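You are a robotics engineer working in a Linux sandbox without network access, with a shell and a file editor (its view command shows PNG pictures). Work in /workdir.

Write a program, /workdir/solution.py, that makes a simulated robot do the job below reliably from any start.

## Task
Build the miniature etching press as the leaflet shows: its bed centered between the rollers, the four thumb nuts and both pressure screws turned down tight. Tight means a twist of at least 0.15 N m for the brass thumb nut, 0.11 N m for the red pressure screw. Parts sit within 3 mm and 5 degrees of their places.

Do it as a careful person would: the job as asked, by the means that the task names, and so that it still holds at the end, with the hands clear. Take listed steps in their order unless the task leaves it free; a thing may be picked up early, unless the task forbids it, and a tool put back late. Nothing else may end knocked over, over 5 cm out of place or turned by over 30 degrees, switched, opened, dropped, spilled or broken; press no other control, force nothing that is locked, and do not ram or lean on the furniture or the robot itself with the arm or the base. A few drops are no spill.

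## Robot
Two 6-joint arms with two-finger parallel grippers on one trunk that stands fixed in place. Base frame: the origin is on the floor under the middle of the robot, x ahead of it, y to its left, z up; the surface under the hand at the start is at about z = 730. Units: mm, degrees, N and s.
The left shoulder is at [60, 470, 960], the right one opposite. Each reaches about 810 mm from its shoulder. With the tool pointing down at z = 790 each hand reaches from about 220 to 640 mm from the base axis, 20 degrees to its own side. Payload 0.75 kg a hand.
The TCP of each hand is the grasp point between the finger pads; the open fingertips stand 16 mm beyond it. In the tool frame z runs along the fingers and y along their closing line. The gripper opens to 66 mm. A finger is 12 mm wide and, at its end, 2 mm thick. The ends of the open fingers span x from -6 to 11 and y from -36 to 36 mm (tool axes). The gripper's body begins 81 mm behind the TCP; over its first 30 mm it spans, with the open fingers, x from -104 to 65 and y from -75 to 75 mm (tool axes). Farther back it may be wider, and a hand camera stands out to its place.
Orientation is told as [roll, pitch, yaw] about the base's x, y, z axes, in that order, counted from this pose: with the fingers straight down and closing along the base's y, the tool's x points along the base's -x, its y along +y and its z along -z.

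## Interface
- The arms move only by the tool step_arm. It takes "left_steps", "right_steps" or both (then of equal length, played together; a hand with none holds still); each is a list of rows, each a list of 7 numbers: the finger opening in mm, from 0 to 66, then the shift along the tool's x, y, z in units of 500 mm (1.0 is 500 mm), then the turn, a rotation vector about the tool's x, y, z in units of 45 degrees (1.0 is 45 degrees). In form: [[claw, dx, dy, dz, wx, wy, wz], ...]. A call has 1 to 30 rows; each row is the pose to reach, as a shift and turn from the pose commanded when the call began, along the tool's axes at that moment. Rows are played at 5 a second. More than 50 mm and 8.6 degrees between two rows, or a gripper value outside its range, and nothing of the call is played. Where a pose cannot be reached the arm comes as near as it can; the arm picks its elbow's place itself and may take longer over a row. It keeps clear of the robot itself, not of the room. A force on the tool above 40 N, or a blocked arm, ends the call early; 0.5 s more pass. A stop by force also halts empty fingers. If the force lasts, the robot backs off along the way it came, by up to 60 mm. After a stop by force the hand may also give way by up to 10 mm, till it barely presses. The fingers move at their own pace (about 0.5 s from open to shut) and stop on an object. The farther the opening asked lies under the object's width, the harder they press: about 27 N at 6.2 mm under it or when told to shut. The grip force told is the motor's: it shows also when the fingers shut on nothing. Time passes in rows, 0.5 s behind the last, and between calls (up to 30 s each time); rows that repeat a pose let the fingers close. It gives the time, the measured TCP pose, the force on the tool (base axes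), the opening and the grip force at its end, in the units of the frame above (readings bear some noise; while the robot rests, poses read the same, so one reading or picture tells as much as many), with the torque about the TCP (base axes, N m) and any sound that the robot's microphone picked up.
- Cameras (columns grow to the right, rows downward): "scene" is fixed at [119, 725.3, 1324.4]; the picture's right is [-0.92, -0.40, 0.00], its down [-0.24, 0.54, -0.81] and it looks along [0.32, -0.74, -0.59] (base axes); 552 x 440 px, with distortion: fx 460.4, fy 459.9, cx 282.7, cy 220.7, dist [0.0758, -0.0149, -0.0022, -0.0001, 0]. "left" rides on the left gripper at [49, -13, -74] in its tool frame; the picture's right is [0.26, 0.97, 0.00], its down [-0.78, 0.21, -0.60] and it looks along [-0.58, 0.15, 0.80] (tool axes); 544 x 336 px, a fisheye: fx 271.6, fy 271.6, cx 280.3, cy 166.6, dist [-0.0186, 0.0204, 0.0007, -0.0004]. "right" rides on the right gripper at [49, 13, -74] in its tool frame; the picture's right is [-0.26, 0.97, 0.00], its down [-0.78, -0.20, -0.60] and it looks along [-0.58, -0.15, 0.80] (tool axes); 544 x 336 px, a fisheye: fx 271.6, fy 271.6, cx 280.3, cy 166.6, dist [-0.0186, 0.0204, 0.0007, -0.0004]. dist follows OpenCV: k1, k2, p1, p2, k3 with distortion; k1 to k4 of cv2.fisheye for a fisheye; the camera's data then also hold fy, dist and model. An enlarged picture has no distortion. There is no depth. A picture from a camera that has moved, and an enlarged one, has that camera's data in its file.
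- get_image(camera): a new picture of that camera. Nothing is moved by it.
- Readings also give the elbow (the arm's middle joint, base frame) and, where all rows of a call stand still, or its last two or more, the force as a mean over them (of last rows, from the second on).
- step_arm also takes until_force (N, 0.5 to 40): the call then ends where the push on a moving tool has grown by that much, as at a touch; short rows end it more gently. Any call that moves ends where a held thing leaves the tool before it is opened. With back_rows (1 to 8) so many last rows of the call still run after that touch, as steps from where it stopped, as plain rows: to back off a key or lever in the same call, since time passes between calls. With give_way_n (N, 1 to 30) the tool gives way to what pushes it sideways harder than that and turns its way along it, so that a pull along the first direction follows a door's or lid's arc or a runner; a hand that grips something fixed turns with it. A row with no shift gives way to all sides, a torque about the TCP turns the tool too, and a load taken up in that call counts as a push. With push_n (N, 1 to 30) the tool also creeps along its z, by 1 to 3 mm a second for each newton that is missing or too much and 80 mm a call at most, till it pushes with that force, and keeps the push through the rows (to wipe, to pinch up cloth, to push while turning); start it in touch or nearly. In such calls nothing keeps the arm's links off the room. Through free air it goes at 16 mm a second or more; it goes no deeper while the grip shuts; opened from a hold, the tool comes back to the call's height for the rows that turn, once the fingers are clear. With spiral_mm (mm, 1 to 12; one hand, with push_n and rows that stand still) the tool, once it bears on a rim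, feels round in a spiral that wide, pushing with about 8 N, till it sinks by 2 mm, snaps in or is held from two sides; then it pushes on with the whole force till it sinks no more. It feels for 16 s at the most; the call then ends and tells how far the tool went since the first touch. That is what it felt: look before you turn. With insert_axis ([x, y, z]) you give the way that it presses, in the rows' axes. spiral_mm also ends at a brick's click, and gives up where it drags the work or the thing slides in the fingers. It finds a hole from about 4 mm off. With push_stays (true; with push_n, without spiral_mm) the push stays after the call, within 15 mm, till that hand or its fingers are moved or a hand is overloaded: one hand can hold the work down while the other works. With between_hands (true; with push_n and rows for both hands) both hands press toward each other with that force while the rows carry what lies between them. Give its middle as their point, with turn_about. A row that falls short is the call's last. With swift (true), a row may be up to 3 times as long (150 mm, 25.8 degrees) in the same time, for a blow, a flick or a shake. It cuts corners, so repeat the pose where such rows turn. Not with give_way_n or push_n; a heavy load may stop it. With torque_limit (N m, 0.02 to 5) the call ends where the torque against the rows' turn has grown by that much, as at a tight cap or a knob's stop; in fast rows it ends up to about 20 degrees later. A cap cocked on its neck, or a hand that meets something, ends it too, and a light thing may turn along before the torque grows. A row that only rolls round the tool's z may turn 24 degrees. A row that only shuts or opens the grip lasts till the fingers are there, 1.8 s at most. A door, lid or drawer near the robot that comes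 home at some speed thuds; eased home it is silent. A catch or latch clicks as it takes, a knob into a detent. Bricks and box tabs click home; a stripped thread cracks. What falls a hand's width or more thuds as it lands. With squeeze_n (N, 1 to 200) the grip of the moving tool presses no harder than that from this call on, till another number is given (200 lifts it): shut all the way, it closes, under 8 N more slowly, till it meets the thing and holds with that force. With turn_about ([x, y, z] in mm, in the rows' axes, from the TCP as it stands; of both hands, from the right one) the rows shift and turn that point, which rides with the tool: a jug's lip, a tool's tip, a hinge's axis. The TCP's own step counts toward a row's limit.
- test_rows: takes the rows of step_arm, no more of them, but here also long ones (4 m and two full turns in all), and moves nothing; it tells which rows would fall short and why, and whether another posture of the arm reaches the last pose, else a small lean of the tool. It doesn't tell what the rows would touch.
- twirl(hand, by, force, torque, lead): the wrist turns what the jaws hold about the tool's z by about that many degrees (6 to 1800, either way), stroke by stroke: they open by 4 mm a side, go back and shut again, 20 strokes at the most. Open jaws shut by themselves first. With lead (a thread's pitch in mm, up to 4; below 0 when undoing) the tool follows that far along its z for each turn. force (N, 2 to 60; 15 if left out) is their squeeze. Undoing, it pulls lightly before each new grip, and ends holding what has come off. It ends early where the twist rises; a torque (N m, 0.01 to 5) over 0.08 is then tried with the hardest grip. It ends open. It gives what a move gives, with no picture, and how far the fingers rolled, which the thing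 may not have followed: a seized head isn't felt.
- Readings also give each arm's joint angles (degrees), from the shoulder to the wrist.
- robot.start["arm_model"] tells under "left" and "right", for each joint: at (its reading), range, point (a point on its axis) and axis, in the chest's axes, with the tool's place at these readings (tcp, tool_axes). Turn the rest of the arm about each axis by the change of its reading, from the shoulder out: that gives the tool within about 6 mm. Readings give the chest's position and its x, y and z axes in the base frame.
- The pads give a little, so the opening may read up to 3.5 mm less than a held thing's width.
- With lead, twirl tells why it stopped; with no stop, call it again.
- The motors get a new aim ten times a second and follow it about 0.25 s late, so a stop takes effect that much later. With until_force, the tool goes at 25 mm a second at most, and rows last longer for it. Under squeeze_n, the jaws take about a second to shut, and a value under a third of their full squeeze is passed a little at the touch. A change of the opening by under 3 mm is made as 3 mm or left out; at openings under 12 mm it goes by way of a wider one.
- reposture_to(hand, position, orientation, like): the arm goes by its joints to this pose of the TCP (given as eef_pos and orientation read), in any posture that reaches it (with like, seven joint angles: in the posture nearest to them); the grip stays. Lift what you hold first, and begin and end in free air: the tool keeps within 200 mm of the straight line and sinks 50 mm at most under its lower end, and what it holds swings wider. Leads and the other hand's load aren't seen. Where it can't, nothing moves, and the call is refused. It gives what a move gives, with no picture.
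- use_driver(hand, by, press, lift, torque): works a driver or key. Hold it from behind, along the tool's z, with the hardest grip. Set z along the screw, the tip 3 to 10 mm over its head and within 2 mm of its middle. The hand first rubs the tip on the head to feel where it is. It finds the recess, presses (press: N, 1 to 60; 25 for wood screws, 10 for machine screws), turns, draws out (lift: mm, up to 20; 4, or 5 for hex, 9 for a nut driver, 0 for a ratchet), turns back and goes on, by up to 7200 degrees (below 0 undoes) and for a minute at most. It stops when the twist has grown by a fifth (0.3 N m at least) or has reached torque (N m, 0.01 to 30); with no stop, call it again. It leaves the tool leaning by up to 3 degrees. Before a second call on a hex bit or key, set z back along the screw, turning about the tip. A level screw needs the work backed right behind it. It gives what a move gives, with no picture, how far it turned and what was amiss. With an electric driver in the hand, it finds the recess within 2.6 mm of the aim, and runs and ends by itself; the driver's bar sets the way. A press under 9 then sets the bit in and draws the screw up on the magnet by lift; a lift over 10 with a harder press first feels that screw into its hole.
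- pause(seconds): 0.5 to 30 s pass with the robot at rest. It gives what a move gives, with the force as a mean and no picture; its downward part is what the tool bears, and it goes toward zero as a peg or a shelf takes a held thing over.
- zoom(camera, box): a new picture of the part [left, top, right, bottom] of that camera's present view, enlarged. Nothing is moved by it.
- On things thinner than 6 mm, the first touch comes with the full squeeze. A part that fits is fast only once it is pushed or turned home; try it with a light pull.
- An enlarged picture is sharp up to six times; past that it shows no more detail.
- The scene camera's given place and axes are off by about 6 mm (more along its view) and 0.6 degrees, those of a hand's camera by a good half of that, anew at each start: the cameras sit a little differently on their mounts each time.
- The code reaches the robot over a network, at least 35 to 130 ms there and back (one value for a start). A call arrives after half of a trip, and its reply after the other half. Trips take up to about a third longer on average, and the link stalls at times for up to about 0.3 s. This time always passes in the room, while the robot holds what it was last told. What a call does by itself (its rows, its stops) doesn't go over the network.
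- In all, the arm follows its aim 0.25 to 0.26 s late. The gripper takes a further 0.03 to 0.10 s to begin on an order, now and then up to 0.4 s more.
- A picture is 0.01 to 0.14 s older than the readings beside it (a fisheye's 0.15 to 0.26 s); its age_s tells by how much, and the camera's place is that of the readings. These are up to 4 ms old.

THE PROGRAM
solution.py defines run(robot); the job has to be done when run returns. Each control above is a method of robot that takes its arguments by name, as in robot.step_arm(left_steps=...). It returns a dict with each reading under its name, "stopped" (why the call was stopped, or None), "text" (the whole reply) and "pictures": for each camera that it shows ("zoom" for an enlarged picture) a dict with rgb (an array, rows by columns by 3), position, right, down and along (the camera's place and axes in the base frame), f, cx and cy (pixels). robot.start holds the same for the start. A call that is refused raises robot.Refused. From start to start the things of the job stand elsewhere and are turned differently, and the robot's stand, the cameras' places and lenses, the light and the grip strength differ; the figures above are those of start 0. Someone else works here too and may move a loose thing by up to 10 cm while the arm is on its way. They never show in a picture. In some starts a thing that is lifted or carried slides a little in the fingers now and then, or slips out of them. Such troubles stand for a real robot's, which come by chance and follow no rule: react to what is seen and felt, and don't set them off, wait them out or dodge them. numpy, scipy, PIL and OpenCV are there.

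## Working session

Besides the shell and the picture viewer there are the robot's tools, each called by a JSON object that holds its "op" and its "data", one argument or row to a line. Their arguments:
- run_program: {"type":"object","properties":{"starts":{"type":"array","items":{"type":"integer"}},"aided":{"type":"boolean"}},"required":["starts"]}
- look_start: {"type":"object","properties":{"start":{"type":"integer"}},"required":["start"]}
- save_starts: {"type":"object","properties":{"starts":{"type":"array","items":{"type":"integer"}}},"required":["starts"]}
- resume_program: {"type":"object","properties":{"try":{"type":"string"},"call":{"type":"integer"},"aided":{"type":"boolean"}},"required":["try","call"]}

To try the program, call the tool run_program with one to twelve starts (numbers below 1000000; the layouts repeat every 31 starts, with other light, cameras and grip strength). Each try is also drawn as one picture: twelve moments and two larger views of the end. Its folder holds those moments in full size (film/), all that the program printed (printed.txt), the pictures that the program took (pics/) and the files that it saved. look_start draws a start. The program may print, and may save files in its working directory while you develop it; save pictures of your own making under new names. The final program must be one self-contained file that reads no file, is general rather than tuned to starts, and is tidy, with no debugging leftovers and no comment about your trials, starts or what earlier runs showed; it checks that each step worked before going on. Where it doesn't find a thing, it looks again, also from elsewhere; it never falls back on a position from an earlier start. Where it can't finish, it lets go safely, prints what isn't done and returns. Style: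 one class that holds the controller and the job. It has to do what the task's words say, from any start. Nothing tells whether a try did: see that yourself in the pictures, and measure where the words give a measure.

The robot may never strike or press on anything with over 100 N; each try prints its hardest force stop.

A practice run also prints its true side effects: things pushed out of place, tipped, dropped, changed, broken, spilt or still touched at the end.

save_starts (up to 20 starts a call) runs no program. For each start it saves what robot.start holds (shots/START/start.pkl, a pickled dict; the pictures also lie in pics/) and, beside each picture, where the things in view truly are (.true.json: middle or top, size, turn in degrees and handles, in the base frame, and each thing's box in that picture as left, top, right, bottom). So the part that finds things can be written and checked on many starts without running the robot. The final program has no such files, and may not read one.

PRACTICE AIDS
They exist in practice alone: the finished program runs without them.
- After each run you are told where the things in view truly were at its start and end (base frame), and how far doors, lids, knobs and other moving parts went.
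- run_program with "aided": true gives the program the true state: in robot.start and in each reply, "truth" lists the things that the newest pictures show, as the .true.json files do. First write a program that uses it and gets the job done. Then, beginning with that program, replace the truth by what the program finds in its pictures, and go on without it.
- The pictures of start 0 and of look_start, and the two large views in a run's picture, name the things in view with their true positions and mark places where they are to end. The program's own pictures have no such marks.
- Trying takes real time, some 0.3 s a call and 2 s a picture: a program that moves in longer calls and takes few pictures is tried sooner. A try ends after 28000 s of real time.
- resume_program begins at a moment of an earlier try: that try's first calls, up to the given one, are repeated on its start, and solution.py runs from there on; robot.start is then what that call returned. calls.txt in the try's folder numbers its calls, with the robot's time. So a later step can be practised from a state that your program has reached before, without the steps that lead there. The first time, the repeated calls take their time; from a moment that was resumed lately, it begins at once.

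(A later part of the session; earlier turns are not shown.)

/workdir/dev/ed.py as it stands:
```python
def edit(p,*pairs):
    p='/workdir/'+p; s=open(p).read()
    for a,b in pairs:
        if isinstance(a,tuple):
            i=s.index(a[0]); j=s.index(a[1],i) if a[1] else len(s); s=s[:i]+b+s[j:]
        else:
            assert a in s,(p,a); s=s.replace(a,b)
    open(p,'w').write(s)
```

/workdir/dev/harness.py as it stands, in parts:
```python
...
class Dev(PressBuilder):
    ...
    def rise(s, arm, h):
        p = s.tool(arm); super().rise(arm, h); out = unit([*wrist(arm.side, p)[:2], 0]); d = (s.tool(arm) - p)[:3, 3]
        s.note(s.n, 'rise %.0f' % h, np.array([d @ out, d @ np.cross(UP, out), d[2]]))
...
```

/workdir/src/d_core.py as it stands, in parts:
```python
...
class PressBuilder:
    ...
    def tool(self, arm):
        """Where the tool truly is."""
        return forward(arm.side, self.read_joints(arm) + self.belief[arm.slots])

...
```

```bash
cd /workdir; cat dev/harness.py; cat dev/x19.py
```

```text
# ================================================================ DEV
import pickle, time
np.set_printoptions(precision=2, suppress=True, linewidth=220)
_polish = polish
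def polish(view, *a):
    global LAST
    LAST = view, _polish(view, *a); return LAST[1]
class Dev(PressBuilder):
    def __init__(s, robot, path=None):
        if path: s.robot = robot; s.reading = robot.start; s.restore('/workdir/runs/%s.pkl' % path)
        else: super().__init__(robot); s.log = []; s.n = 0
        s.rec('start', {}, robot.start)
    def rec(s, name, kw, r):
        d = {k: v for k, v in r.items() if k != 'pictures'}
        d['pics'] = {c: {**{k: v for k, v in p.items() if k != 'rgb'}, 'png': cv2.imencode('.png', np.ascontiguousarray(p['rgb'][:, :, ::-1]))[1]} for c, p in (r.get('pictures') or {}).items()}
        s.log.append((s.n, name, kw, d, dict(belief=s.belief.copy(), arms={a.name: dict(eye=a.eye, command=a.command, droop=a.droop.copy(), grip=a.grip) for a in s.arms})))
    def call(s, control, **kw):
        t = time.time(); r = super().call(control, **kw); s.n += 1; s.rec(control, kw, r); s.log[-1][3]['real'] = time.time() - t
        if r.get('truth') is not None:
            tr = r['truth']; s.truth = {'all': sum(tr.values(), []) if isinstance(tr, dict) else tr}
        if r.get('stopped') and 'torque_limit' not in kw: print(s.n, 'STOP', control, r['stopped']); s.note(s.n, 'STOP', r['stopped'])
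        for l in r['text'].split('\n'):
            if re.search('sound|heard|thud|crack|click', l): s.note(s.n, 'SOUND', l)
        return r
    def save(s): pickle.dump(s.log, open('log.pkl', 'wb'))
    def show(s, a, tag=''):
        L = s.reading; h = a.name
        print(s.n, tag, 't', L['t'], 'tool', s.tool(a)[:3, 3], 'dq', s.read_joints(a) - inverse(a.side, a.command), 'F', L[h + '_ft_force'], 'w', L[h + '_gripper_width'], L[h + '_gripper_force'])
    def draw(s, view, items, text=''):
        im = (255 * (view.rgb / 255.) ** .75).astype(np.uint8)
        for k, (shape, pose, bl) in enumerate(items):
            p, _, _ = visible(view, shape, pose, bl, 4)
            if len(p):
                for u in project(view, apply(pose, p)): cv2.circle(im, (int(u[0] * 16), int(u[1] * 16)), 12, [(255, 0, 0), (255, 255, 0), (255, 0, 255)][k % 3], -1, cv2.LINE_AA, 4)
        cv2.putText(im, text, (4, 20), 0, .65, (0, 0, 0), 4); cv2.putText(im, text, (4, 20), 0, .65, (255, 255, 0), 1)
        cv2.imwrite('v%04d.jpg' % s.n, im[:, :, ::-1])
    def identify(s, arm, patch, kinds):
        s.tried = []; n = len(s.things); super().identify(arm, patch, kinds); res = [r for r in s.tried if hasattr(r[0], 'inside')]; s.tried = None
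        if res:
            found, thing, view = max(res, key=lambda r: (any(r[1] is t for t in s.things), r[0].good * r[0].score * r[0].inside))
            t = '%s%s s%.2f n%d b%.2f i%.2f t%.2f w%.2f' % ('+' if s.knows(thing) else '-', thing.kind.name[:9], found.score, len(found.points), found.bare, found.inside, found.tint, found.whole)
            s.note(s.n, 'id', t, thing.pose[:3, 3]); s.draw(view, [(thing.shape, found.pose, s.blockers(arm, thing))], t)
    def absorb(s, arm, found, thing):
        old = s.camera(arm) @ found.pose
        c = super().absorb(arm, found, thing)
        s.note(s.n, 'absorb' if c < 14 else 'JUMP', arm.name, thing.kind.name, 'score %.2f chi %.1f' % (found.score, c), 'inn', untwist(inv(thing.pose) @ old), s.belief[arm.slots], s.belief[12:] if thing is s.frame else '')
        s.log[-1][4].setdefault('fits', []).append((arm.name, thing.kind.name, found.pose, found.information, found.score, s.read_joints(arm)))
        return c
    def note(s, *a):
        with open('notes.txt', 'a') as f: print(*a, file=f)
    def see_held(s, arm, *a):
        old = arm.grip; r = super().see_held(arm, *a); view, found = LAST
        t = 'held %s s%.2f n%d' % (arm.held.kind.name[:9], found.score, len(found.points))
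        s.note(s.n, t, 'change', untwist(inv(old) @ arm.eye @ found.pose), 'pos', (arm.eye @ found.pose)[:3, 3], 'w', s.width(arm))
        s.draw(view, [(arm.held.kind.shape, found.pose, s.blockers(arm, arm.held))], t); return r
    def recognise(s, arm, view, thing, poses, doubt, tilt=2.):
        f = super().recognise(arm, view, thing, poses, doubt, tilt)
        if getattr(s, 'tried', None) is not None: s.tried.append((f, thing, view))
        if f.score and (thing.host or any(thing is t for t in s.things)):
            t = '%s s%.2f n%d t%.2f b%.2f' % (thing.kind.name, f.score, len(f.points), f.tint, f.bare)
            if (f.good or s.knows(thing)) and (getattr(s, 'drawn', (0, 0))[0] != s.n or f.score > s.drawn[1]): s.drawn = s.n, f.score; s.draw(view, [(thing.shape, f.pose, s.blockers(arm, thing))], t)
            if thing.host is not s.frame: s.note(s.n, 'see' if f.good else 'NOT SEEN', t, untwist(inv(poses[0]) @ s.camera(arm) @ f.pose))
        return f
    def juts_out(s, *a):
        r = super().juts_out(*a)
        if r: s.note(s.n, 'JUTS OUT', a[2].kind.name)
        return r
    def hop(s, arm, pose, *a, **k):
        super().hop(arm, pose, *a, **k)
        s.note(s.n, 'hop err', (s.tool(arm) - pose)[:3, 3], untwist(inv(pose) @ s.tool(arm))[3:], 'droop', arm.droop)
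    def sink(s, arm, depth, *a):
        p = s.tool(arm); r = super().sink(arm, depth, *a)
        s.note(s.n, 'sink %.1f short %.1f' % (depth, r), 'moved', (s.tool(arm) - p)[:3, 3], 'F', s.reading[arm.name + '_ft_force']); return r
    def take(s, plan):
        s.note(s.n, '-- take', plan.arm.name, plan.thing.kind.name, plan.thing.pose[:3, 3], 'cost %.1f' % plan.cost, 'tilt %.0f' % angle(-(plan.thing.pose @ plan.tool)[:3, 2], UP), 't', s.reading['t']); super().take(plan)
    def put_aside(s, arm):
        s.note(s.n, '-- aside', arm.held.kind.name); super().put_aside(arm); s.note(s.n, 'put at', arm.goal[:3, 3])
    def move_frame(s, way):
        s.note(s.n, '-- move frame', way); super().move_frame(way); s.note(s.n, 'frame at', s.belief[12:])
    def insert(s, arm, host, seat):
        s.note(s.n, '-- insert', arm.name, seat.kind.name, seat.pose[:3, 3], 't', s.reading['t']); super().insert(arm, host, seat); s.note(s.n, 'inserted', s.miss(arm, host, seat))
    def failed(s, error):
        import traceback
        s.note(s.n, '!!!! FAILED', repr(error), 't', s.reading['t'], [f.name for f in traceback.extract_tb(error.__traceback__)][1:]); print(s.n, 'once more:', error); return error
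    def persist(s, step, *a, **k):
        def watched(*b):
            try: return step(*b)
            except (RuntimeError, ValueError, s.robot.Refused) as e: s.failed(e); raise
        r = super().persist(watched, *a, **k); s.mark(step.__name__ + ' ' + (a[0].kind.name if a and hasattr(a[0], 'kind') else '')); return r
    def roll(s, arm, deg, *a, **k):
        r = super().roll(arm, deg, *a, **k); R = s.reading; h = arm.name
        s.note(s.n, 'roll %.0f op %.0f' % (deg, arm.opening), a, k.get('torque_limit', ''), 't %.0f' % R['t'], 'tip', apply(inv(s.frame.pose) @ s.tool(arm), [0, 0, 16]), 'left %.0f' % s.roll_left(arm), 'F', R[h + '_ft_force'], 'Mz', R[h + '_moment'][2], 'w', R[h + '_gripper_width'], R[h + '_gripper_force'], R['stopped'] or '')
        return r
    def rise(s, arm, h):
        p = s.tool(arm); super().rise(arm, h); out = unit([*wrist(arm.side, p)[:2], 0]); d = (s.tool(arm) - p)[:3, 3]
        s.note(s.n, 'rise %.0f' % h, np.array([d @ out, d @ np.cross(UP, out), d[2]]))
    def see_seated(s, arm, thing, doubt, *a):
        r = super().see_seated(arm, thing, doubt, *a)
        if thing.host is s.frame: s.note(s.n, 'see_seated', r, 's%.2f' % (s.drawn[1] if getattr(s, 'drawn', (0,))[0] == s.n else 0), thing.kind.name, thing.seat[:3, 3], 'tilt %.1f' % angle(thing.seat[:3, 2], UP))
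        return r
    def verdict(s, arm, thing, seat, turns):
        r = super().verdict(arm, thing, seat, turns)
        s.note(s.n, 'seated', r, seat.kind.name, (thing.seat - seat.pose)[:3, 3], '%.1f' % difference(seat.kind, thing.seat, seat.pose)[1], 'TRUE', s.truth_of(thing)); return r
    def truth_of(s, thing):
        T = getattr(s, 'truth', {}); fr = [t for t in T.get('all', []) if 'frame' in t['name']]
        if not fr: return ''
        F = shift(*fr[0]['centre'][:2], TABLE) @ rot('z', fr[0]['yaw'] + 90); word = thing.kind.name.split()[0] if thing.kind.name.split()[0] not in ('thumb', 'pressure') else thing.kind.name.split()[1]
        c = [apply(inv(F), t['centre']) for t in T['all'] if word in t['name'] and 'block' not in t['name']]
        return min(c, key=lambda p: norm(p - thing.seat[:3, 3])).round(1) if c else ''
    def slide(s, thing, seat):
        s.note(s.n, '-- slide', thing.kind.name, (thing.seat - seat.pose)[:3, 3]); return super().slide(thing, seat)
    def press_home(s, thing):
        s.note(s.n, '-- press', thing.kind.name, thing.seat[:3, 3]); return super().press_home(thing)
    def let_go(s, arm):
        k = arm.held.kind.name; p = s.tool(arm); n = s.n; super().let_go(arm); h = arm.name + '_eef_pos'; P = [np.array(e[3][h]) for e in s.log[-5:] if h in e[3]]
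        s.note(s.n, 'let go', k, *np.diff(P, axis=0))
    def tighten(s, arm, kind, opening):
        s.tw = []; r = super().tighten(arm, kind, opening)
        s.note(s.n, 'tighten', r, kind.name, opening, 'idle', np.array(s.tw[:3]), np.array(s.tw[3:]) - np.mean(s.tw[:3])); return r
    def twist_by(s, arm, degrees):
        r = super().twist_by(arm, degrees); s.tw.append(r); return r
    def mark(s, name):
        state = {k: v for k, v in s.__dict__.items() if k not in ('robot', 'log', 'reading')}
        class Pk(pickle.Pickler):
            def persistent_id(self, o): return IDS.get(id(o))
        with open('state_%d.pkl' % s.n, 'wb') as f: Pk(f).dump(state)
        s.note(s.n, '==== MARK', name, 't', s.reading['t'])
    def restore(s, path):
        class Un(pickle.Unpickler):
            def persistent_load(self, k): return NAMED[k]
        s.__dict__.update(Un(open(path, 'rb')).load()); s.log = []
NAMED = {k.name: k for k in KINDS}; NAMED.update({'seat%d' % i: t for i, t in enumerate(LAID + SCREWED + HOLES)}); IDS = {id(v): k for k, v in NAMED.items()}
def run(robot):
    s=Dev(robot); rng=np.random.default_rng(int(abs(robot.start['left_eef_pos'][0])*10))
    def truth(kind):
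        w={'thumb nut':'nut','pressure screw':'pressure'}.get(kind.name,kind.name.split()[0])
        return sorted({(tuple(t['centre']),t.get('tilt')) for t in s.truth['all'] if w in t['name']})
    def tumble(t):
        if not s.knows(t): return
        plan=s.plan_relay(t)
        if plan.cost==np.inf: return
        s.take(plan); arm=plan.arm
        places=[p for p in s.resting_places(t) if p[1][2,3]<TABLE+26 and p[1][1,3]*arm.side>0]
        spot=places[0][1][:3,3]
        for _ in range(200):
            a=rng.uniform(0,360)
            tool=shift(*spot[:2],TABLE+rng.uniform(70,110))@twist([0,0,0,*(rng.uniform(35,52)*np.array([np.cos(a),np.sin(a),0]))])@rot('z',rng.uniform(0,360))@DOWN
            if s.strain(arm,tool)<9: break
        s.travel(arm,tool); s.set_opening(arm,50); arm.held=None; t.pose=tool@arm.grip; s.forget(t); s.rise(arm,60)
        s.note(s.n,'#### TUMBLED',t.kind.name)
    def stand(kind):
        for _ in range(6):
            s.empty_hands()
            if kind in s.missing(): s.look_for(kind)
            if kind in s.missing(): s.note(s.n,'#### LOST',truth(kind)); raise RuntimeError('lost')
            wrong=[t for t in s.loose(kind) if t.pose[2,2]<.9]
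            s.note(s.n,'#### STATE',kind.name,[(t.pose[:3,3].round().tolist(),round(angle(t.pose[:3,2],UP))) for t in s.loose(kind)],'TRUE',truth(kind))
            if not wrong: return
            s.relay(wrong)
        raise RuntimeError('not upright')
    try:
        for f in s.calibrate,s.survey: s.persist(f)
        for kind in BRIDGE,NUT,LOWER,UPPER,SCREW,BRIDGE:
            for t in s.loose(kind):
                try:
                    s.persist(lambda: tumble(t),tries=2); s.persist(lambda: stand(kind),tries=3)
                except RuntimeError as e:
                    print('gave up',kind.name,e); s.note(s.n,'#### GAVE UP',kind.name,e)
                    for arm in s.arms: s.recover(arm)
    finally: s.save()
```

```bash
cd /workdir; python3 - <<'E'
exec(open('dev/ed.py').read())
edit('dev/harness.py',("""    def rise(s, arm, h):
        p = s.tool(arm); super().rise(arm, h);""","""    def rise(s, arm, h, *a):
        p = s.tool(arm); super().rise(arm, h, *a);"""))
E
cat src/a_geo.py src/d_core.py
```

```text
"""Builds the miniature etching press with two soft arms, guided by the hand cameras.

Poses are 4x4 matrices in mm; angles are in degrees.
"""
import re
from functools import lru_cache
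from itertools import combinations, product
from types import SimpleNamespace as Record

import cv2
import numpy as np
from scipy.optimize import least_squares
from scipy.spatial import ConvexHull
from scipy.spatial.transform import Rotation

TABLE = 730.


# ---------------------------------------------------------------- poses

def rot(axis, degrees):
    c, s = np.cos(np.radians(degrees)), np.sin(np.radians(degrees))
    i, j = {'x': (1, 2), 'y': (2, 0), 'z': (0, 1)}[axis]
    pose = np.eye(4)
    pose[i, i], pose[i, j], pose[j, i], pose[j, j] = c, -s, s, c
    return pose


def shift(x=0., y=0., z=0.):
    pose = np.eye(4)
    pose[:3, 3] = x, y, z
    return pose


def twist(v):
    """The pose for a shift and a rotation vector."""
    pose = shift(*v[:3])
    pose[:3, :3] = Rotation.from_rotvec(np.array(v[3:], float), degrees=True).as_matrix()
    return pose


def untwist(pose):
    return np.r_[pose[:3, 3], Rotation.from_matrix(pose[:3, :3]).as_rotvec(degrees=True)]


def inv(pose):
    back = np.eye(4)
    back[:3, :3] = pose[:3, :3].T
    back[:3, 3] = -pose[:3, :3].T @ pose[:3, 3]
    return back


def apply(pose, points):
    return np.asarray(points, float) @ pose[:3, :3].T + pose[:3, 3]


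def unit(v):
    v = np.asarray(v, float)
    return v / (np.linalg.norm(v, axis=-1, keepdims=True) + 1e-12)


def norm(v):
    return float(np.linalg.norm(v))


def wrap(angle, period=360.):
    return (angle + period / 2) % period - period / 2


def angle(a, b):
    return float(np.degrees(np.arccos(np.clip(unit(a) @ unit(b), -1, 1))))


def heading(v):
    return float(np.degrees(np.arctan2(v[1], v[0])))


def placed(pose, position):
    """The same orientation at another position."""
    return shift(*(np.asarray(position, float) - pose[:3, 3])) @ pose


def aligned(pose, own, way):
    """The pose, turned about its origin as little as it takes to point its vector `own` along `way`."""
    now = pose[:3, :3] @ own
    return placed(twist([0, 0, 0, *unit(np.cross(now, way)) * angle(now, way)]) @ pose, pose[:3, 3])


def blend(a, b, share):
    return a @ twist(untwist(inv(a) @ b) * share)


UP = np.array([0., 0., 1.])
DOWN = rot('y', 180)
NUDGES = [twist(.01 * row) for row in np.eye(6)]


# ---------------------------------------------------------------- the arms' links

UPPER_ARM, FOREARM, HAND = np.array([60., 0., 300.]), 300., 199.8
JOINT_LOW, JOINT_HIGH = np.array([-170, -95, 24, -165, 14, -168.]), np.array([170, 66, 170, 165, 120, 168.])


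def shoulder(side):
    return np.array([60., 470. * side, 960.])


def forward(side, q):
    return (shift(*shoulder(side)) @ rot('z', -side * q[0]) @ rot('y', q[1]) @ shift(*UPPER_ARM) @ rot('y', q[2])
            @ shift(z=FOREARM) @ rot('z', -side * q[3]) @ rot('y', q[4]) @ rot('z', -side * q[5]) @ shift(z=HAND))


def wrist(side, pose):
    """The wrist as seen from the shoulder."""
    return pose[:3, 3] - HAND * pose[:3, 2] - shoulder(side)


def inverse(side, pose):
    w, upper = wrist(side, pose), norm(UPPER_ARM)
    crook = np.arctan2(UPPER_ARM[0], UPPER_ARM[2])
    bend = np.arccos(np.clip((w @ w - upper ** 2 - FOREARM ** 2) / (2 * upper * FOREARM), -1, 1))
    lean = np.arctan2(np.hypot(w[0], w[1]), w[2]) - np.arctan2(FOREARM * np.sin(bend), upper + FOREARM * np.cos(bend))
    rest = (rot('z', heading(w)) @ rot('y', np.degrees(lean + bend))).T @ pose
    return np.array([-side * heading(w), np.degrees(lean - crook), np.degrees(bend + crook), -side * heading(rest[:2, 2]),
                     angle(rest[:3, 2], UP), -side * heading([-rest[2, 0], rest[2, 1]])])


def joint_way(side, start, goal):
    return [forward(side, q) for q in np.linspace(inverse(side, start), inverse(side, goal), 13)]


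# ---------------------------------------------------------------- the robot and the job

EYES = {'left': twist([48.8, -13.3, -73.8, -31.1, -24., 72.45]), 'right': twist([48.5, 11.7, -74.4, -25.6, -33.4, 100.8])}
DROOP = np.array([0, .5, .3, 0, .6, 0])
DROOP_LIMITS = (-1, -.3, -1, -2, -1.2, -2), (1, 1.6, 2, 2, 1.6, 2)
REACH, EASY = 594., 574.
CLEAR = TABLE + 150.
TOW_END = 312.
STROKE = 300.
CELL, MAP_CORNER, MAP_SIZE = 4., np.array([120., -600.]), (180, 300)


def cells_of(points):
    return ((points[..., :2] - MAP_CORNER) / CELL).astype(int)


class PressBuilder:
    """The controller for both arms, and the job."""

    def __init__(self, robot):
        self.robot, self.reading = robot, robot.start
        self.left, self.right = self.arms = [
            Record(name=name, side=side, slots=slots, eye=EYES[name], opening=66., held=None, grip=None,
                   span=0., goal=None, droop=DROOP, command=None, lens=make_view(robot.start['pictures'][name]), table=None)
            for name, side, slots in (('left', 1, slice(0, 6)), ('right', -1, slice(6, 12)))]
        # What the joints' readings are off by, for both arms, then the frame's x, y and turn.
        self.belief = np.zeros(15)
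        self.doubt = np.diag(np.r_[[2, 2, 2, 3.5, 3.5, 3.5] * 2, 50, 50, 20] ** 2)
        self.things, self.frame, self.middle, self.last_places = [], a_thing(FRAME, shift(z=TABLE)), None, {}
        self.bare = np.zeros(MAP_SIZE, bool)
        for arm in self.arms:
            arm.command = forward(arm.side, self.read_joints(arm) - DROOP)

    # ------------------------------------------------------------ readings and motion

    def call(self, control, **arguments):
        reply = getattr(self.robot, control)(**arguments)
        if 'left_eef_pos' in reply:
            for arm in self.arms:
                key = arm.name + '_joint angles'
                moved = np.abs(np.subtract(reply[key], self.reading[key])).max()
                self.doubt[arm.slots, arm.slots] += np.eye(6) * min(.002 * moved, .1)
            self.reading = reply
        return reply

    def read_joints(self, arm):
        pose = shift(*self.reading[arm.name + '_eef_pos'])
        pose[:3, :3] = Rotation.from_euler('xyz', self.reading[arm.name + '_orientation'], degrees=True).as_matrix()
        return inverse(arm.side, pose @ DOWN)

    def tool(self, arm):
        """Where the tool truly is."""
        return forward(arm.side, self.read_joints(arm) + self.belief[arm.slots])

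    def camera(self, arm):
        return self.tool(arm) @ arm.eye

    def width(self, arm):
        return self.reading[arm.name + '_gripper_width']

    def reaches(self, arm, pose, limit=REACH):
        joints = inverse(arm.side, pose) - self.belief[arm.slots]
        return norm(wrist(arm.side, pose)) < limit and (joints > JOINT_LOW).all() and (joints < JOINT_HIGH).all()

    def drawn_in(self, arm, pose):
        """The pose, moved level toward the shoulder as far as it takes to be in reach."""
        x, y, z = wrist(arm.side, pose)
        over = np.hypot(x, y) - np.sqrt((REACH + 2) ** 2 - z * z)
        return shift(*unit([-x, -y]) * max(over, 0)) @ pose

    def aim(self, arm, pose, droop=None):
        """The command that brings the tool to this true pose."""
        return forward(arm.side, inverse(arm.side, pose) - self.belief[arm.slots] - (arm.droop if droop is None else droop))

    def learn_droop(self, arm, share=1.):
        """Learns how the joints lag behind their command; more than the limits would come from a touch."""
        lag = self.read_joints(arm) - inverse(arm.side, arm.command)
        arm.droop = np.clip(arm.droop + share * (lag - arm.droop), *DROOP_LIMITS)

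    def follow(self, arm, command, reply):
        """Keeps track of the command; after a move that ended early the robot holds the pose that it has reached."""
        arm.command, shortfalls = command, re.findall(r'short by ([\d.]+) mm', reply['text'])
        if reply['stopped'] or shortfalls and float(shortfalls[-1]) > 8:
            arm.command, arm.droop = forward(arm.side, self.read_joints(arm) - DROOP), DROOP
        if reply['stopped'] or shortfalls:
            raise RuntimeError(reply['stopped'] or 'a pose was out of reach')

    def play(self, arm, commands, **options):
        """Sends one row for each command."""
        for first in range(0, len(commands), 20):
            chunk = commands[first:first + 20]
            rows = [[float(arm.opening), *(untwist(inv(arm.command) @ c) / [500, 500, 500, 45, 45, 45]).tolist()] for c in chunk]
            self.follow(arm, chunk[-1], self.call('step_arm', **{arm.name + '_steps': rows}, **options))

    def glide(self, arm, poses, pace=12., rest=1, **options):
        """Moves along straight lines through true poses, by `pace` mm a row."""
        commands = [arm.command]
        for goal in (self.aim(arm, pose) for pose in poses):
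            start = commands[-1]
            way = untwist(inv(start) @ goal)
            count = int(max(norm(way[:3]) / pace, norm(way[3:]) / 6)) + 1
            commands += [blend(start, goal, (k + 1) / count) for k in range(count)]
        self.play(arm, commands[1:] + commands[-1:] * rest, **options)

    def reposture(self, arm, pose):
        """Goes to a true pose by the joints; this also makes the commanded pose known again."""
        command = self.aim(arm, pose)
        try:
            reply = self.call('reposture_to', hand=arm.name, position=command[:3, 3].tolist(),
                              orientation=Rotation.from_matrix((command @ DOWN)[:3, :3]).as_euler('xyz', degrees=True).tolist(),
                              like=np.insert(inverse(arm.side, command), 2, 0).tolist())
        except self.robot.Refused:
            self.glide(arm, joint_way(arm.side, self.tool(arm), pose)[1:], 30)
        else:
            self.follow(arm, command, reply)

    def lowest(self, arm, pose):
        points = np.r_[hand_shape(66).corners, apply(arm.grip, arm.held.kind.shape.corners) if arm.held else np.zeros((0, 3))]
        return apply(pose, points)[:, 2].min()

    def travel(self, arm, pose):
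        other = self.right if arm is self.left else self.left
        if self.tool(other)[1, 3] * other.side < 380:
            self.park(other)
        self.swing(arm, pose)

    def swing(self, arm, pose, level=CLEAR):
        """Goes up, across and down to a pose."""
        arm.droop = DROOP
        ends = [self.tool(arm), pose]
        for extra in range(0, 100, 10):
            start, goal = (self.drawn_in(arm, shift(z=max(0, level + extra - self.lowest(arm, p))) @ p) for p in ends)
            if min(self.lowest(arm, p) for p in joint_way(arm.side, start, goal)) > level - 8:
                break
        if start[2, 3] > ends[0][2, 3] + 8:
            self.glide(arm, [self.drawn_in(arm, placed(ends[0], [*ends[0][:2, 3], start[2, 3]]))], 30, 0)
        self.reposture(arm, goal)
        self.glide(arm, [pose], 25)

    def park(self, arm):
        self.swing(arm, shift(330, 450 * arm.side, TABLE + 230) @ DOWN)

    def set_opening(self, arm, opening, **options):
        arm.opening = opening
        self.play(arm, [arm.command], **options)

    def hop(self, arm, pose, rise=30., share=1.):
        """Comes down on a pose from above, always the same way, so that the joints' friction repeats and can be learnt."""
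        out = unit([*wrist(arm.side, pose)[:2], 0])
        above = self.drawn_in(arm, shift(z=rise) @ pose)
        aside = shift(*(15 * UP + 8 * np.cross(UP, out) - 12 * out)) @ above
        if not self.is_free(arm, aside, self.width(arm), arm.held):
            aside = shift(z=15) @ above
        self.glide(arm, [above, self.drawn_in(arm, aside), above, pose], 8)
        self.learn_droop(arm, share)

    def sink(self, arm, depth, press=5.):
        """Goes straight down by depth, asking for at most `press` mm more; returns how far short it stays."""
        level, asked, short = self.tool(arm)[2, 3] - depth, 0., depth
        while short > .6 and asked < depth + press - .5 and asked - (depth - short) < press + 2:
            step = min(max(short, 1.5), depth + press - asked, 15)
            count = int(step / 3) + 1
            self.play(arm, [shift(z=-step * (k + 1) / count) @ arm.command for k in range(count)])
            asked, short = asked + step, self.tool(arm)[2, 3] - level
        return short

    def rising_droop(self, arm):
        """By how much the joints lag behind their command while the hand goes up."""
        return np.array([0, norm(wrist(arm.side, self.tool(arm))) / 235, .95, 0, -.1, 0])

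    def relax(self, arm):
        """Commands the pose that the hand has, so that it no longer strains against what it touches."""
        self.play(arm, [self.aim(arm, self.tool(arm), (DROOP + self.rising_droop(arm)) / 2)])

    def rise(self, arm, height, way=UP):
        """Goes straight up; the first row takes up the joints' friction, which would else swing the fingers inward."""
        here, droop = self.tool(arm), self.rising_droop(arm)
        commands = [self.aim(arm, self.drawn_in(arm, shift(*z * way) @ here), droop)
                    for z in np.r_[0, 3, 7, np.arange(12, height, 10), height] if z <= height]
        self.play(arm, [blend(arm.command, commands[0], .5), *commands])
```

```bash
cd /workdir; cat src/f_plan.py | head -300
```

```text
    # ------------------------------------------------------------ choosing grasps

    def strain(self, arm, tool):
        """How awkward a tool pose is for the arm; infinite where it is out of reach."""
        if tool[2, 2] > -.6 or not self.reaches(arm, tool):
            return np.inf
        joints = inverse(arm.side, tool)
        return ((angle(-tool[:3, 2], UP) / 22) ** 2 + max(0., norm(wrist(arm.side, tool)) - 560) / 25
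                + (joints[3] / 70) ** 2 + (joints[5] / 160) ** 4)

    def is_free(self, arm, tool, opening, thing, margin=2.5):
        """Whether the hand can come straight down to this pose without touching anything but the thing."""
        hand = hand_shape(round(opening))
        if apply(tool, hand.corners)[:, 2].min() < TABLE + min(margin - 2, .5) or gap(hand, self.aim(arm, tool), PLATFORM, np.eye(4), 7) < 6:
            return False
        return all(gap(hand, shift(z=up) @ tool, other.kind.shape, other.pose, margin + 1) > margin
                   for other in self.things if other is not thing and (thing is None or other.host is not thing)
                   and norm(other.pose[:2, 3] - tool[:2, 3]) < 250
                   for up in (0, 20, 45))

    def easiest(self, arm, tools, opening, thing, margin=2.5, bound=np.inf):
        """The least awkward of the tool poses that is free, with its cost."""
        for cost, tool in sorted(((self.strain(arm, tool), tool) for tool in tools), key=lambda option: option[0])[:30]:
            if cost < bound and self.is_free(arm, tool, opening, thing, margin):
                return cost, tool
        return np.inf, None

    def easiest_goal(self, arm, thing, grip, width, goals, bound=np.inf):
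        """Of the goals, each a cost and a pose, the one that a thing held like this is best brought to."""
        best = None
        for extra, goal in goals:
            if extra < bound:
                tools = [goal @ turn @ inv(grip) for turn in thing.kind.alike]
                cost, tool = self.easiest(arm, tools, width + 5, thing, .5, bound - extra)
                if tool is not None:
                    bound, best = extra + cost, tool @ grip
        return (np.inf if best is None else bound), best

    def plan(self, thing, choices, goals):
        """The best way to take a thing so that it can be brought to one of the goals."""
        options, best = [], Record(cost=np.inf)
        for arm, grasp in product(self.arms, choices):
            tools = [thing.pose @ turn @ grasp.tool for turn in thing.kind.alike]
            options.append((grasp.cost + min(self.strain(arm, tool) for tool in tools), arm, grasp, tools))
        for least, arm, grasp, tools in sorted(options, key=lambda option: option[0]):
            if least >= best.cost:
                break
            cost, tool = self.easiest(arm, tools, min(grasp.width + 14, 66), thing)
            if tool is not None:
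                cost += grasp.cost
                cost += self.easiest_goal(arm, thing, grasp.grip, grasp.width, goals, best.cost - cost)[0]
                if cost < best.cost:
                    best = Record(cost=cost, arm=arm, thing=thing, width=grasp.width, tool=inv(thing.pose) @ tool, grip=grasp.grip)
        return best

    def room_for(self, thing):
        """For each cell of the table: how far it is from other things, from unseen ground and from the frame's ways."""
        free = cv2.morphologyEx(self.bare.astype(np.uint8), cv2.MORPH_CLOSE, np.ones((3, 3), np.uint8))
        for other in sorted(self.things, key=lambda other: other is not thing):
            outline = cv2.convexHull(cells_of(apply(other.pose, other.kind.shape.corners))[:, ::-1].astype(np.int32))
            cv2.fillConvexPoly(free, outline, int(other is thing))
        x, y = self.frame.pose[:2, 3]
        (_, low), (far, high) = cells_of(np.array([[0, min(y, -25) - 95], [x + 105, max(y, 0) + 85]]))
        free[:far, low:high] = 0
        return cv2.distanceTransform(free, cv2.DIST_L2, 5) * CELL

    def resting_places(self, thing):
        """Free poses to put a thing aside in, each with a cost: upright, or else so that it can be stood up next.

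        Where the hand can't turn it that far, it is leant over till it topples.
        """
        kind, goals, room, outline = thing.kind, [], self.room_for(thing), self.table_outline()
        if kind is SCREW:
            goals = [(0., holder.pose @ hole.pose) for holder in self.loose(BLOCK) for hole in self.free_holes(holder, thing)]
        spots = np.array(list(product(range(260, 620, 20), range(-480, 481, 20), [TABLE])))
        away = np.min([np.linalg.norm((spots - shoulder(side))[:, :2], axis=1) for side in (-1, home_side(kind))], axis=0)
        brink = np.array([cv2.pointPolygonTest(outline, spot[:2].tolist(), True) for spot in spots])
        remote = np.maximum(np.abs(away - 400) - 65, 0) / 25 + np.maximum(120 - brink, 0) / 50
        cramped = np.maximum(440 - away, 0) / 20 + 3 * (spots[:, 0] < 380) + 5 * (np.linalg.norm(spots - thing.pose[:3, 3], axis=1) < 60)
        for rest in kind.rests[kind is SCREW:] + TOPPLING.get(kind.name, []):
            tilt = angle(rest[:3, 2], UP)
            for turn in range(0, 360, 360 if kind.alike is SPINS and abs(rest[2, 2]) > .99 else 30):
                pose = rot('z', turn) @ rest
                cells = cells_of(spots[:, None] + apply(pose, edges(kind.shape, 16.)[0]))
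                free = room[cells[..., 0], cells[..., 1]].min(1)
                costs = remote + (tilt > 10) * cramped + np.maximum(45 - free, 0) / 10 + 1e3 * (free < 16)
                for side in 1, -1:
                    for k in np.argsort(costs + 1e3 * (spots[:, 1] * side < 0))[:3]:
                        if costs[k] < 1e3 and spots[k, 1] * side > 0:
                            awry = abs(wrap(heading(pose[:2, 2]) - heading(shoulder(side) - spots[k])))
                            goals.append((costs[k] + (tilt > 10) * (tilt / 2 + awry / 15), shift(*spots[k]) @ pose))
        return sorted(goals, key=lambda goal: goal[0])

    def free_holes(self, holder, screw):
        return [hole for hole in HOLES if all(other is screw or norm((holder.pose @ hole.pose - other.pose)[:3, 3]) > 15
                                              for other in self.loose(SCREW))]

    # ------------------------------------------------------------ taking and letting go

    def hover(self, arm, tool, thing):
        """Brings the hand near a grasp, with the thing in view."""
        for back in 70, 55, 40, 25:
            pose = self.drawn_in(arm, shift(z=70 - back) @ tool @ shift(z=-back))
            if self.is_free(arm, pose, arm.opening, thing):
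                break
        self.travel(arm, pose)

    def close_in(self, plan):
        """Brings the open fingers round a thing as planned, by sight."""
        self.empty_hands()
        arm, thing, before = plan.arm, plan.thing, plan.thing.pose
        arm.opening = min(plan.width + 14, 66)
        self.hover(arm, before @ plan.tool, thing)
        for attempt in range(6):
            if not self.see(arm, thing, 3 if attempt else 18):
                if thing.host is not self.frame or not any(self.sightings(arm, thing)):
                    self.forget(thing)
                raise RuntimeError('the %s is not where it was' % thing.kind.name)
            if not attempt:
                self.scan(arm)
            tool = nearest_alike(thing.kind, thing.pose, before) @ plan.tool
            if not self.is_free(arm, tool, arm.opening, thing, 1.):
                self.see_neighbours(arm, thing)
            if not self.is_free(arm, tool, arm.opening, thing, 1.):
                raise RuntimeError('there is no room for the fingers')
            if attempt and norm((tool - self.tool(arm))[:2, 3]) < .9 + .2 * attempt:
                break
            top = apply(thing.pose, thing.kind.shape.corners * [1, thing.kind is not WHEEL, 1])[:, 2].max()
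            clear = min(top + 4 - apply(tool, [0, 0, 16])[2], 22)
            self.hop(arm, shift(z=clear) @ tool, share=.6 if attempt else 1.)
        if self.sink(arm, (self.tool(arm) - tool)[2, 3]) > 2.5:
            raise RuntimeError('the fingers met something')

    def grip(self, plan):
        """Shuts the fingers on a thing as planned."""
        arm, thing = plan.arm, plan.thing
        self.close_in(plan)
        self.set_opening(arm, 0)
        if abs(self.width(arm) - plan.width + 1) > 3:
            if thing.host is not self.frame:
                self.forget(thing)
            raise RuntimeError('the grasp missed')
        arm.held, arm.span = thing, self.width(arm)
        arm.grip = aligned(nearest_alike(thing.kind, inv(self.tool(arm)) @ thing.pose, plan.grip), plan.grip[1, :3], [0, 1, 0])
        arm.grip[1, 3] = plan.grip[1, 3]

    def take(self, plan):
        """Grips a thing, lifts it and measures how it sits in the fingers."""
        arm = plan.arm
        self.grip(plan)
        arm.held.host = None
        self.doubt[arm.slots, arm.slots] += np.eye(6) * .15
        self.rise(arm, 40)
        self.check_hold(arm)

    def holds(self, arm):
        return arm.held is not None and abs(self.width(arm) - arm.span) < 4

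    def check_hold(self, arm, by_sight=True):
        """Makes sure that the part is still between the fingers, and finds anew how it sits there."""
        if not (self.holds(arm) and (self.see_held(arm) or self.see_held(arm, 12) or not by_sight)):
            raise RuntimeError('the part has slipped')

    def let_go(self, arm):
        """Opens the fingers, at first so little that a roller can't get away, and draws them up along their faces."""
        self.relax(arm)
        thing, arm.held = arm.held, None
        thing.pose = self.tool(arm) @ arm.grip
        for more in 3.5, 9:
            self.set_opening(arm, min(arm.span + more, 66))
        closing = self.tool(arm)[:3, 1]
        self.rise(arm, 40, unit(UP - closing * closing[2]) if abs(closing[2]) > .4 else UP)

    def place_aside(self, arm):
        """Where to set the held thing down: as it rests best, or else just as it hangs in the fingers."""
        places = self.resting_places(arm.held)
        _, goal = self.easiest_goal(arm, arm.held, arm.grip, arm.span, places)
        if goal is not None:
            return goal
        tools = [placed(turn @ DOWN, pose[:3, 3]) for _, pose in places for turn in SPINS[::4]]
        _, tool = self.easiest(arm, [shift(z=TABLE + 1 - self.lowest(arm, tool)) @ tool for tool in tools], arm.span + 5, arm.held, 12)
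        if tool is None:
            raise RuntimeError('there is no place to put the %s' % arm.held.kind.name)
        return tool @ arm.grip

    def put_aside(self, arm):
        """Sets the held thing down on a free spot, a screw in its block if it can."""
        thing, arm.goal = arm.held, self.place_aside(arm)
        if thing.kind is SCREW and arm.goal[2, 3] > TABLE + 26:
            holder = self.loose(BLOCK)[0]
            self.insert(arm, holder, min(HOLES, key=lambda hole: norm((holder.pose @ hole.pose - arm.goal)[:3, 3])))
        else:
            self.travel(arm, shift(z=60) @ arm.goal @ inv(arm.grip))
            self.check_hold(arm, by_sight=False)
            self.hop(arm, shift(z=8) @ arm.goal @ inv(arm.grip))
            self.sink(arm, (self.tool(arm) @ arm.grip - arm.goal)[2, 3] + 2, 3)
        self.let_go(arm)
        thing.pose = placed(arm.goal, [*thing.pose[:2, 3], arm.goal[2, 3]])
        steady = any(angle(thing.pose[2, :3], (rest @ turn)[2, :3]) < 1 for rest, turn in product(thing.kind.rests, thing.kind.alike))
        if not (steady and self.see(arm, thing, 8)):
            self.forget(thing)

    def empty_hands(self):
        for arm in self.arms:
            if arm.held:
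                self.put_aside(arm)

    def plan_relay(self, thing):
        cradled = thing.host and thing.kind in (WHEEL, ROLLER)
        return self.plan(thing, thing.kind.grasps if cradled else thing.kind.handles, self.resting_places(thing))

    def inspect(self, thing):
        """Takes a close look at a thing and its neighbours."""
        arm = self.left if thing.pose[1, 3] > 0 else self.right
        self.travel(arm, self.vantage(arm, thing.pose[:3, 3], 250, -30 * arm.side, -15))
        if self.see(arm, thing, 18):
            self.see_neighbours(arm, thing)
        elif thing.host is not self.frame:
            self.forget(thing)

    def relay(self, things):
        """Moves whichever of the things is easiest to a better place."""
        plan = min((self.plan_relay(thing) for thing in things), key=lambda plan: plan.cost)
        if plan.cost == np.inf:
            for thing in things:
                self.inspect(thing)
            raise RuntimeError('the %s is out of reach' % things[0].kind.name)
        self.take(plan)
        self.put_aside(plan.arm)

    # ------------------------------------------------------------ bringing the frame into reach

    def stretch(self, frame):
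        """How far a wrist must be from its shoulder to work at all seats; a hand may lean a little unless it has to screw."""
        return max(norm(apply(frame @ seat.pose, [0, 0, seat.entry + HAND + 15]) - shoulder(home_side(seat.kind))) - lean
                   for seats, lean in ((LAID, 12), (SCREWED, 0)) for seat in seats)

    def in_the_way(self, start, way, margin):
        """The things that the frame would come near on a straight way."""
        poses = [shift(*np.multiply(way, share)) @ start for share in np.linspace(0, 1, int(norm(way) / 40) + 2)]
        return [thing for thing in self.things if thing is not self.frame and thing.host is not self.frame and any(
            gap(FRAME.shape, pose, thing.kind.shape, thing.pose, margin + 1) < margin for pose in poses
            if norm((pose - thing.pose)[:2, 3]) < 130 + thing.kind.shape.radius)]

    def hemmed_in(self, way):
        """The things that would be much harder to take once the frame has gone that way and the press is built."""
        near = [thing for thing in self.things if is_movable(thing)
                and norm((thing.pose - self.frame.pose)[:2, 3] - way) < 170 + thing.kind.shape.radius]
        now, things = [self.plan_relay(thing).cost for thing in near], self.things
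        self.things = things + [a_thing(seat.kind, seat.pose, self.frame) for seat in LAID + SCREWED if seat.kind is not LOWER]
        self.belief[12:14] += way
        self.settle()
        then = [self.plan_relay(thing).cost for thing in near]
        self.things = things
        self.belief[12:14] -= way
        self.settle()
        return [thing for thing, before, after in zip(near, now, then) if after > before + 3]

    def station(self, start):
        """How good the best place to work is that the frame can be shoved to sideways, and its y."""
        options = [(max(self.stretch(shift(y=way) @ start), EASY) + abs(way) / 20 + 6 * (way != 0), way)
                   for way in [0, *range(-240, -7, 4), *range(8, 241, 4)]]
        for cost, way in sorted(options):
            first = np.sign(way) * 8
            if way == 0 or all(is_movable(thing) for thing in self.in_the_way(shift(y=first) @ start, (0, way - first), 12)):
                return cost, start[1, 3] + way

    def nearest_x(self):
        """How near the robot the frame is best brought, without leaving the table."""
        edge = MAP_CORNER[0] + CELL * np.argmax(self.bare.sum(1) > self.bare.sum(1).max() / 3)
        options = [(self.station(placed(self.frame.pose, [x, self.frame.pose[1, 3], TABLE]))[0] - x / 4, x)
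                   for x in {max(x, edge + 50) for x in (TOW_END, 298, 284, 270)}]
        return min(min(options)[1], self.frame.pose[0, 3])

    def handle_for(self, way):
        """The arm, its opening and the tool's pose in the frame's axes with which to move the frame along x or y, and how far.

        The frame is towed by its near wall as far as the robot's own stand allows, and by its far wall from there on.
        """
        start, side = self.frame.pose, -np.sign(way[1])
        if way[0]:
            moves = [(grasp, way) for grasp in grasps((68.1, 0, 32), 26, 90, (0, -10, 10), 50)]
            moves += [(grasp, np.maximum(way, [TOW_END + short - start[0, 3], 0])) for short in (0, 18, 36)
                      for grasp in grasps((-68.1, 0, 32), 26, 90, (0, -10, 10), short) if TOW_END + short < start[0, 3] - 20]
        else:
            moves = [(grasp, way) for x, z in ((0, 21), (5, 33), (8, 45))
                     for grasp in grasps((x, side * 59, z), 66, 90, (side * 23, side * 30, side * 40), x)]
        options = [(grasp.cost + sum(self.strain(arm, end @ grasp.tool) for end in (start, shift(*part) @ start)), arm, grasp, part)
                   for arm, (grasp, part) in product(self.arms, moves)]
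        for cost, arm, grasp, part in sorted(options, key=lambda option: option[0]):
            if (cost < np.inf and self.is_free(arm, start @ grasp.tool, grasp.width, None)
                    and self.is_free(arm, shift(*part) @ start @ grasp.tool, grasp.width, self.frame)):
                return arm, grasp.width, grasp.tool, part
        raise RuntimeError('the frame is out of reach')

    def drive(self, arm, way, lift):
        """Forces the tool along a level line in short steps, steering the soft arm by where it has got to."""
        start, ahead, command = self.tool(arm)[:3, 3], unit([*way, 0]), shift(z=lift) @ arm.command
        for _ in range(int(norm(way) / 10) + 8):
            off = self.tool(arm)[:3, 3] - start
```

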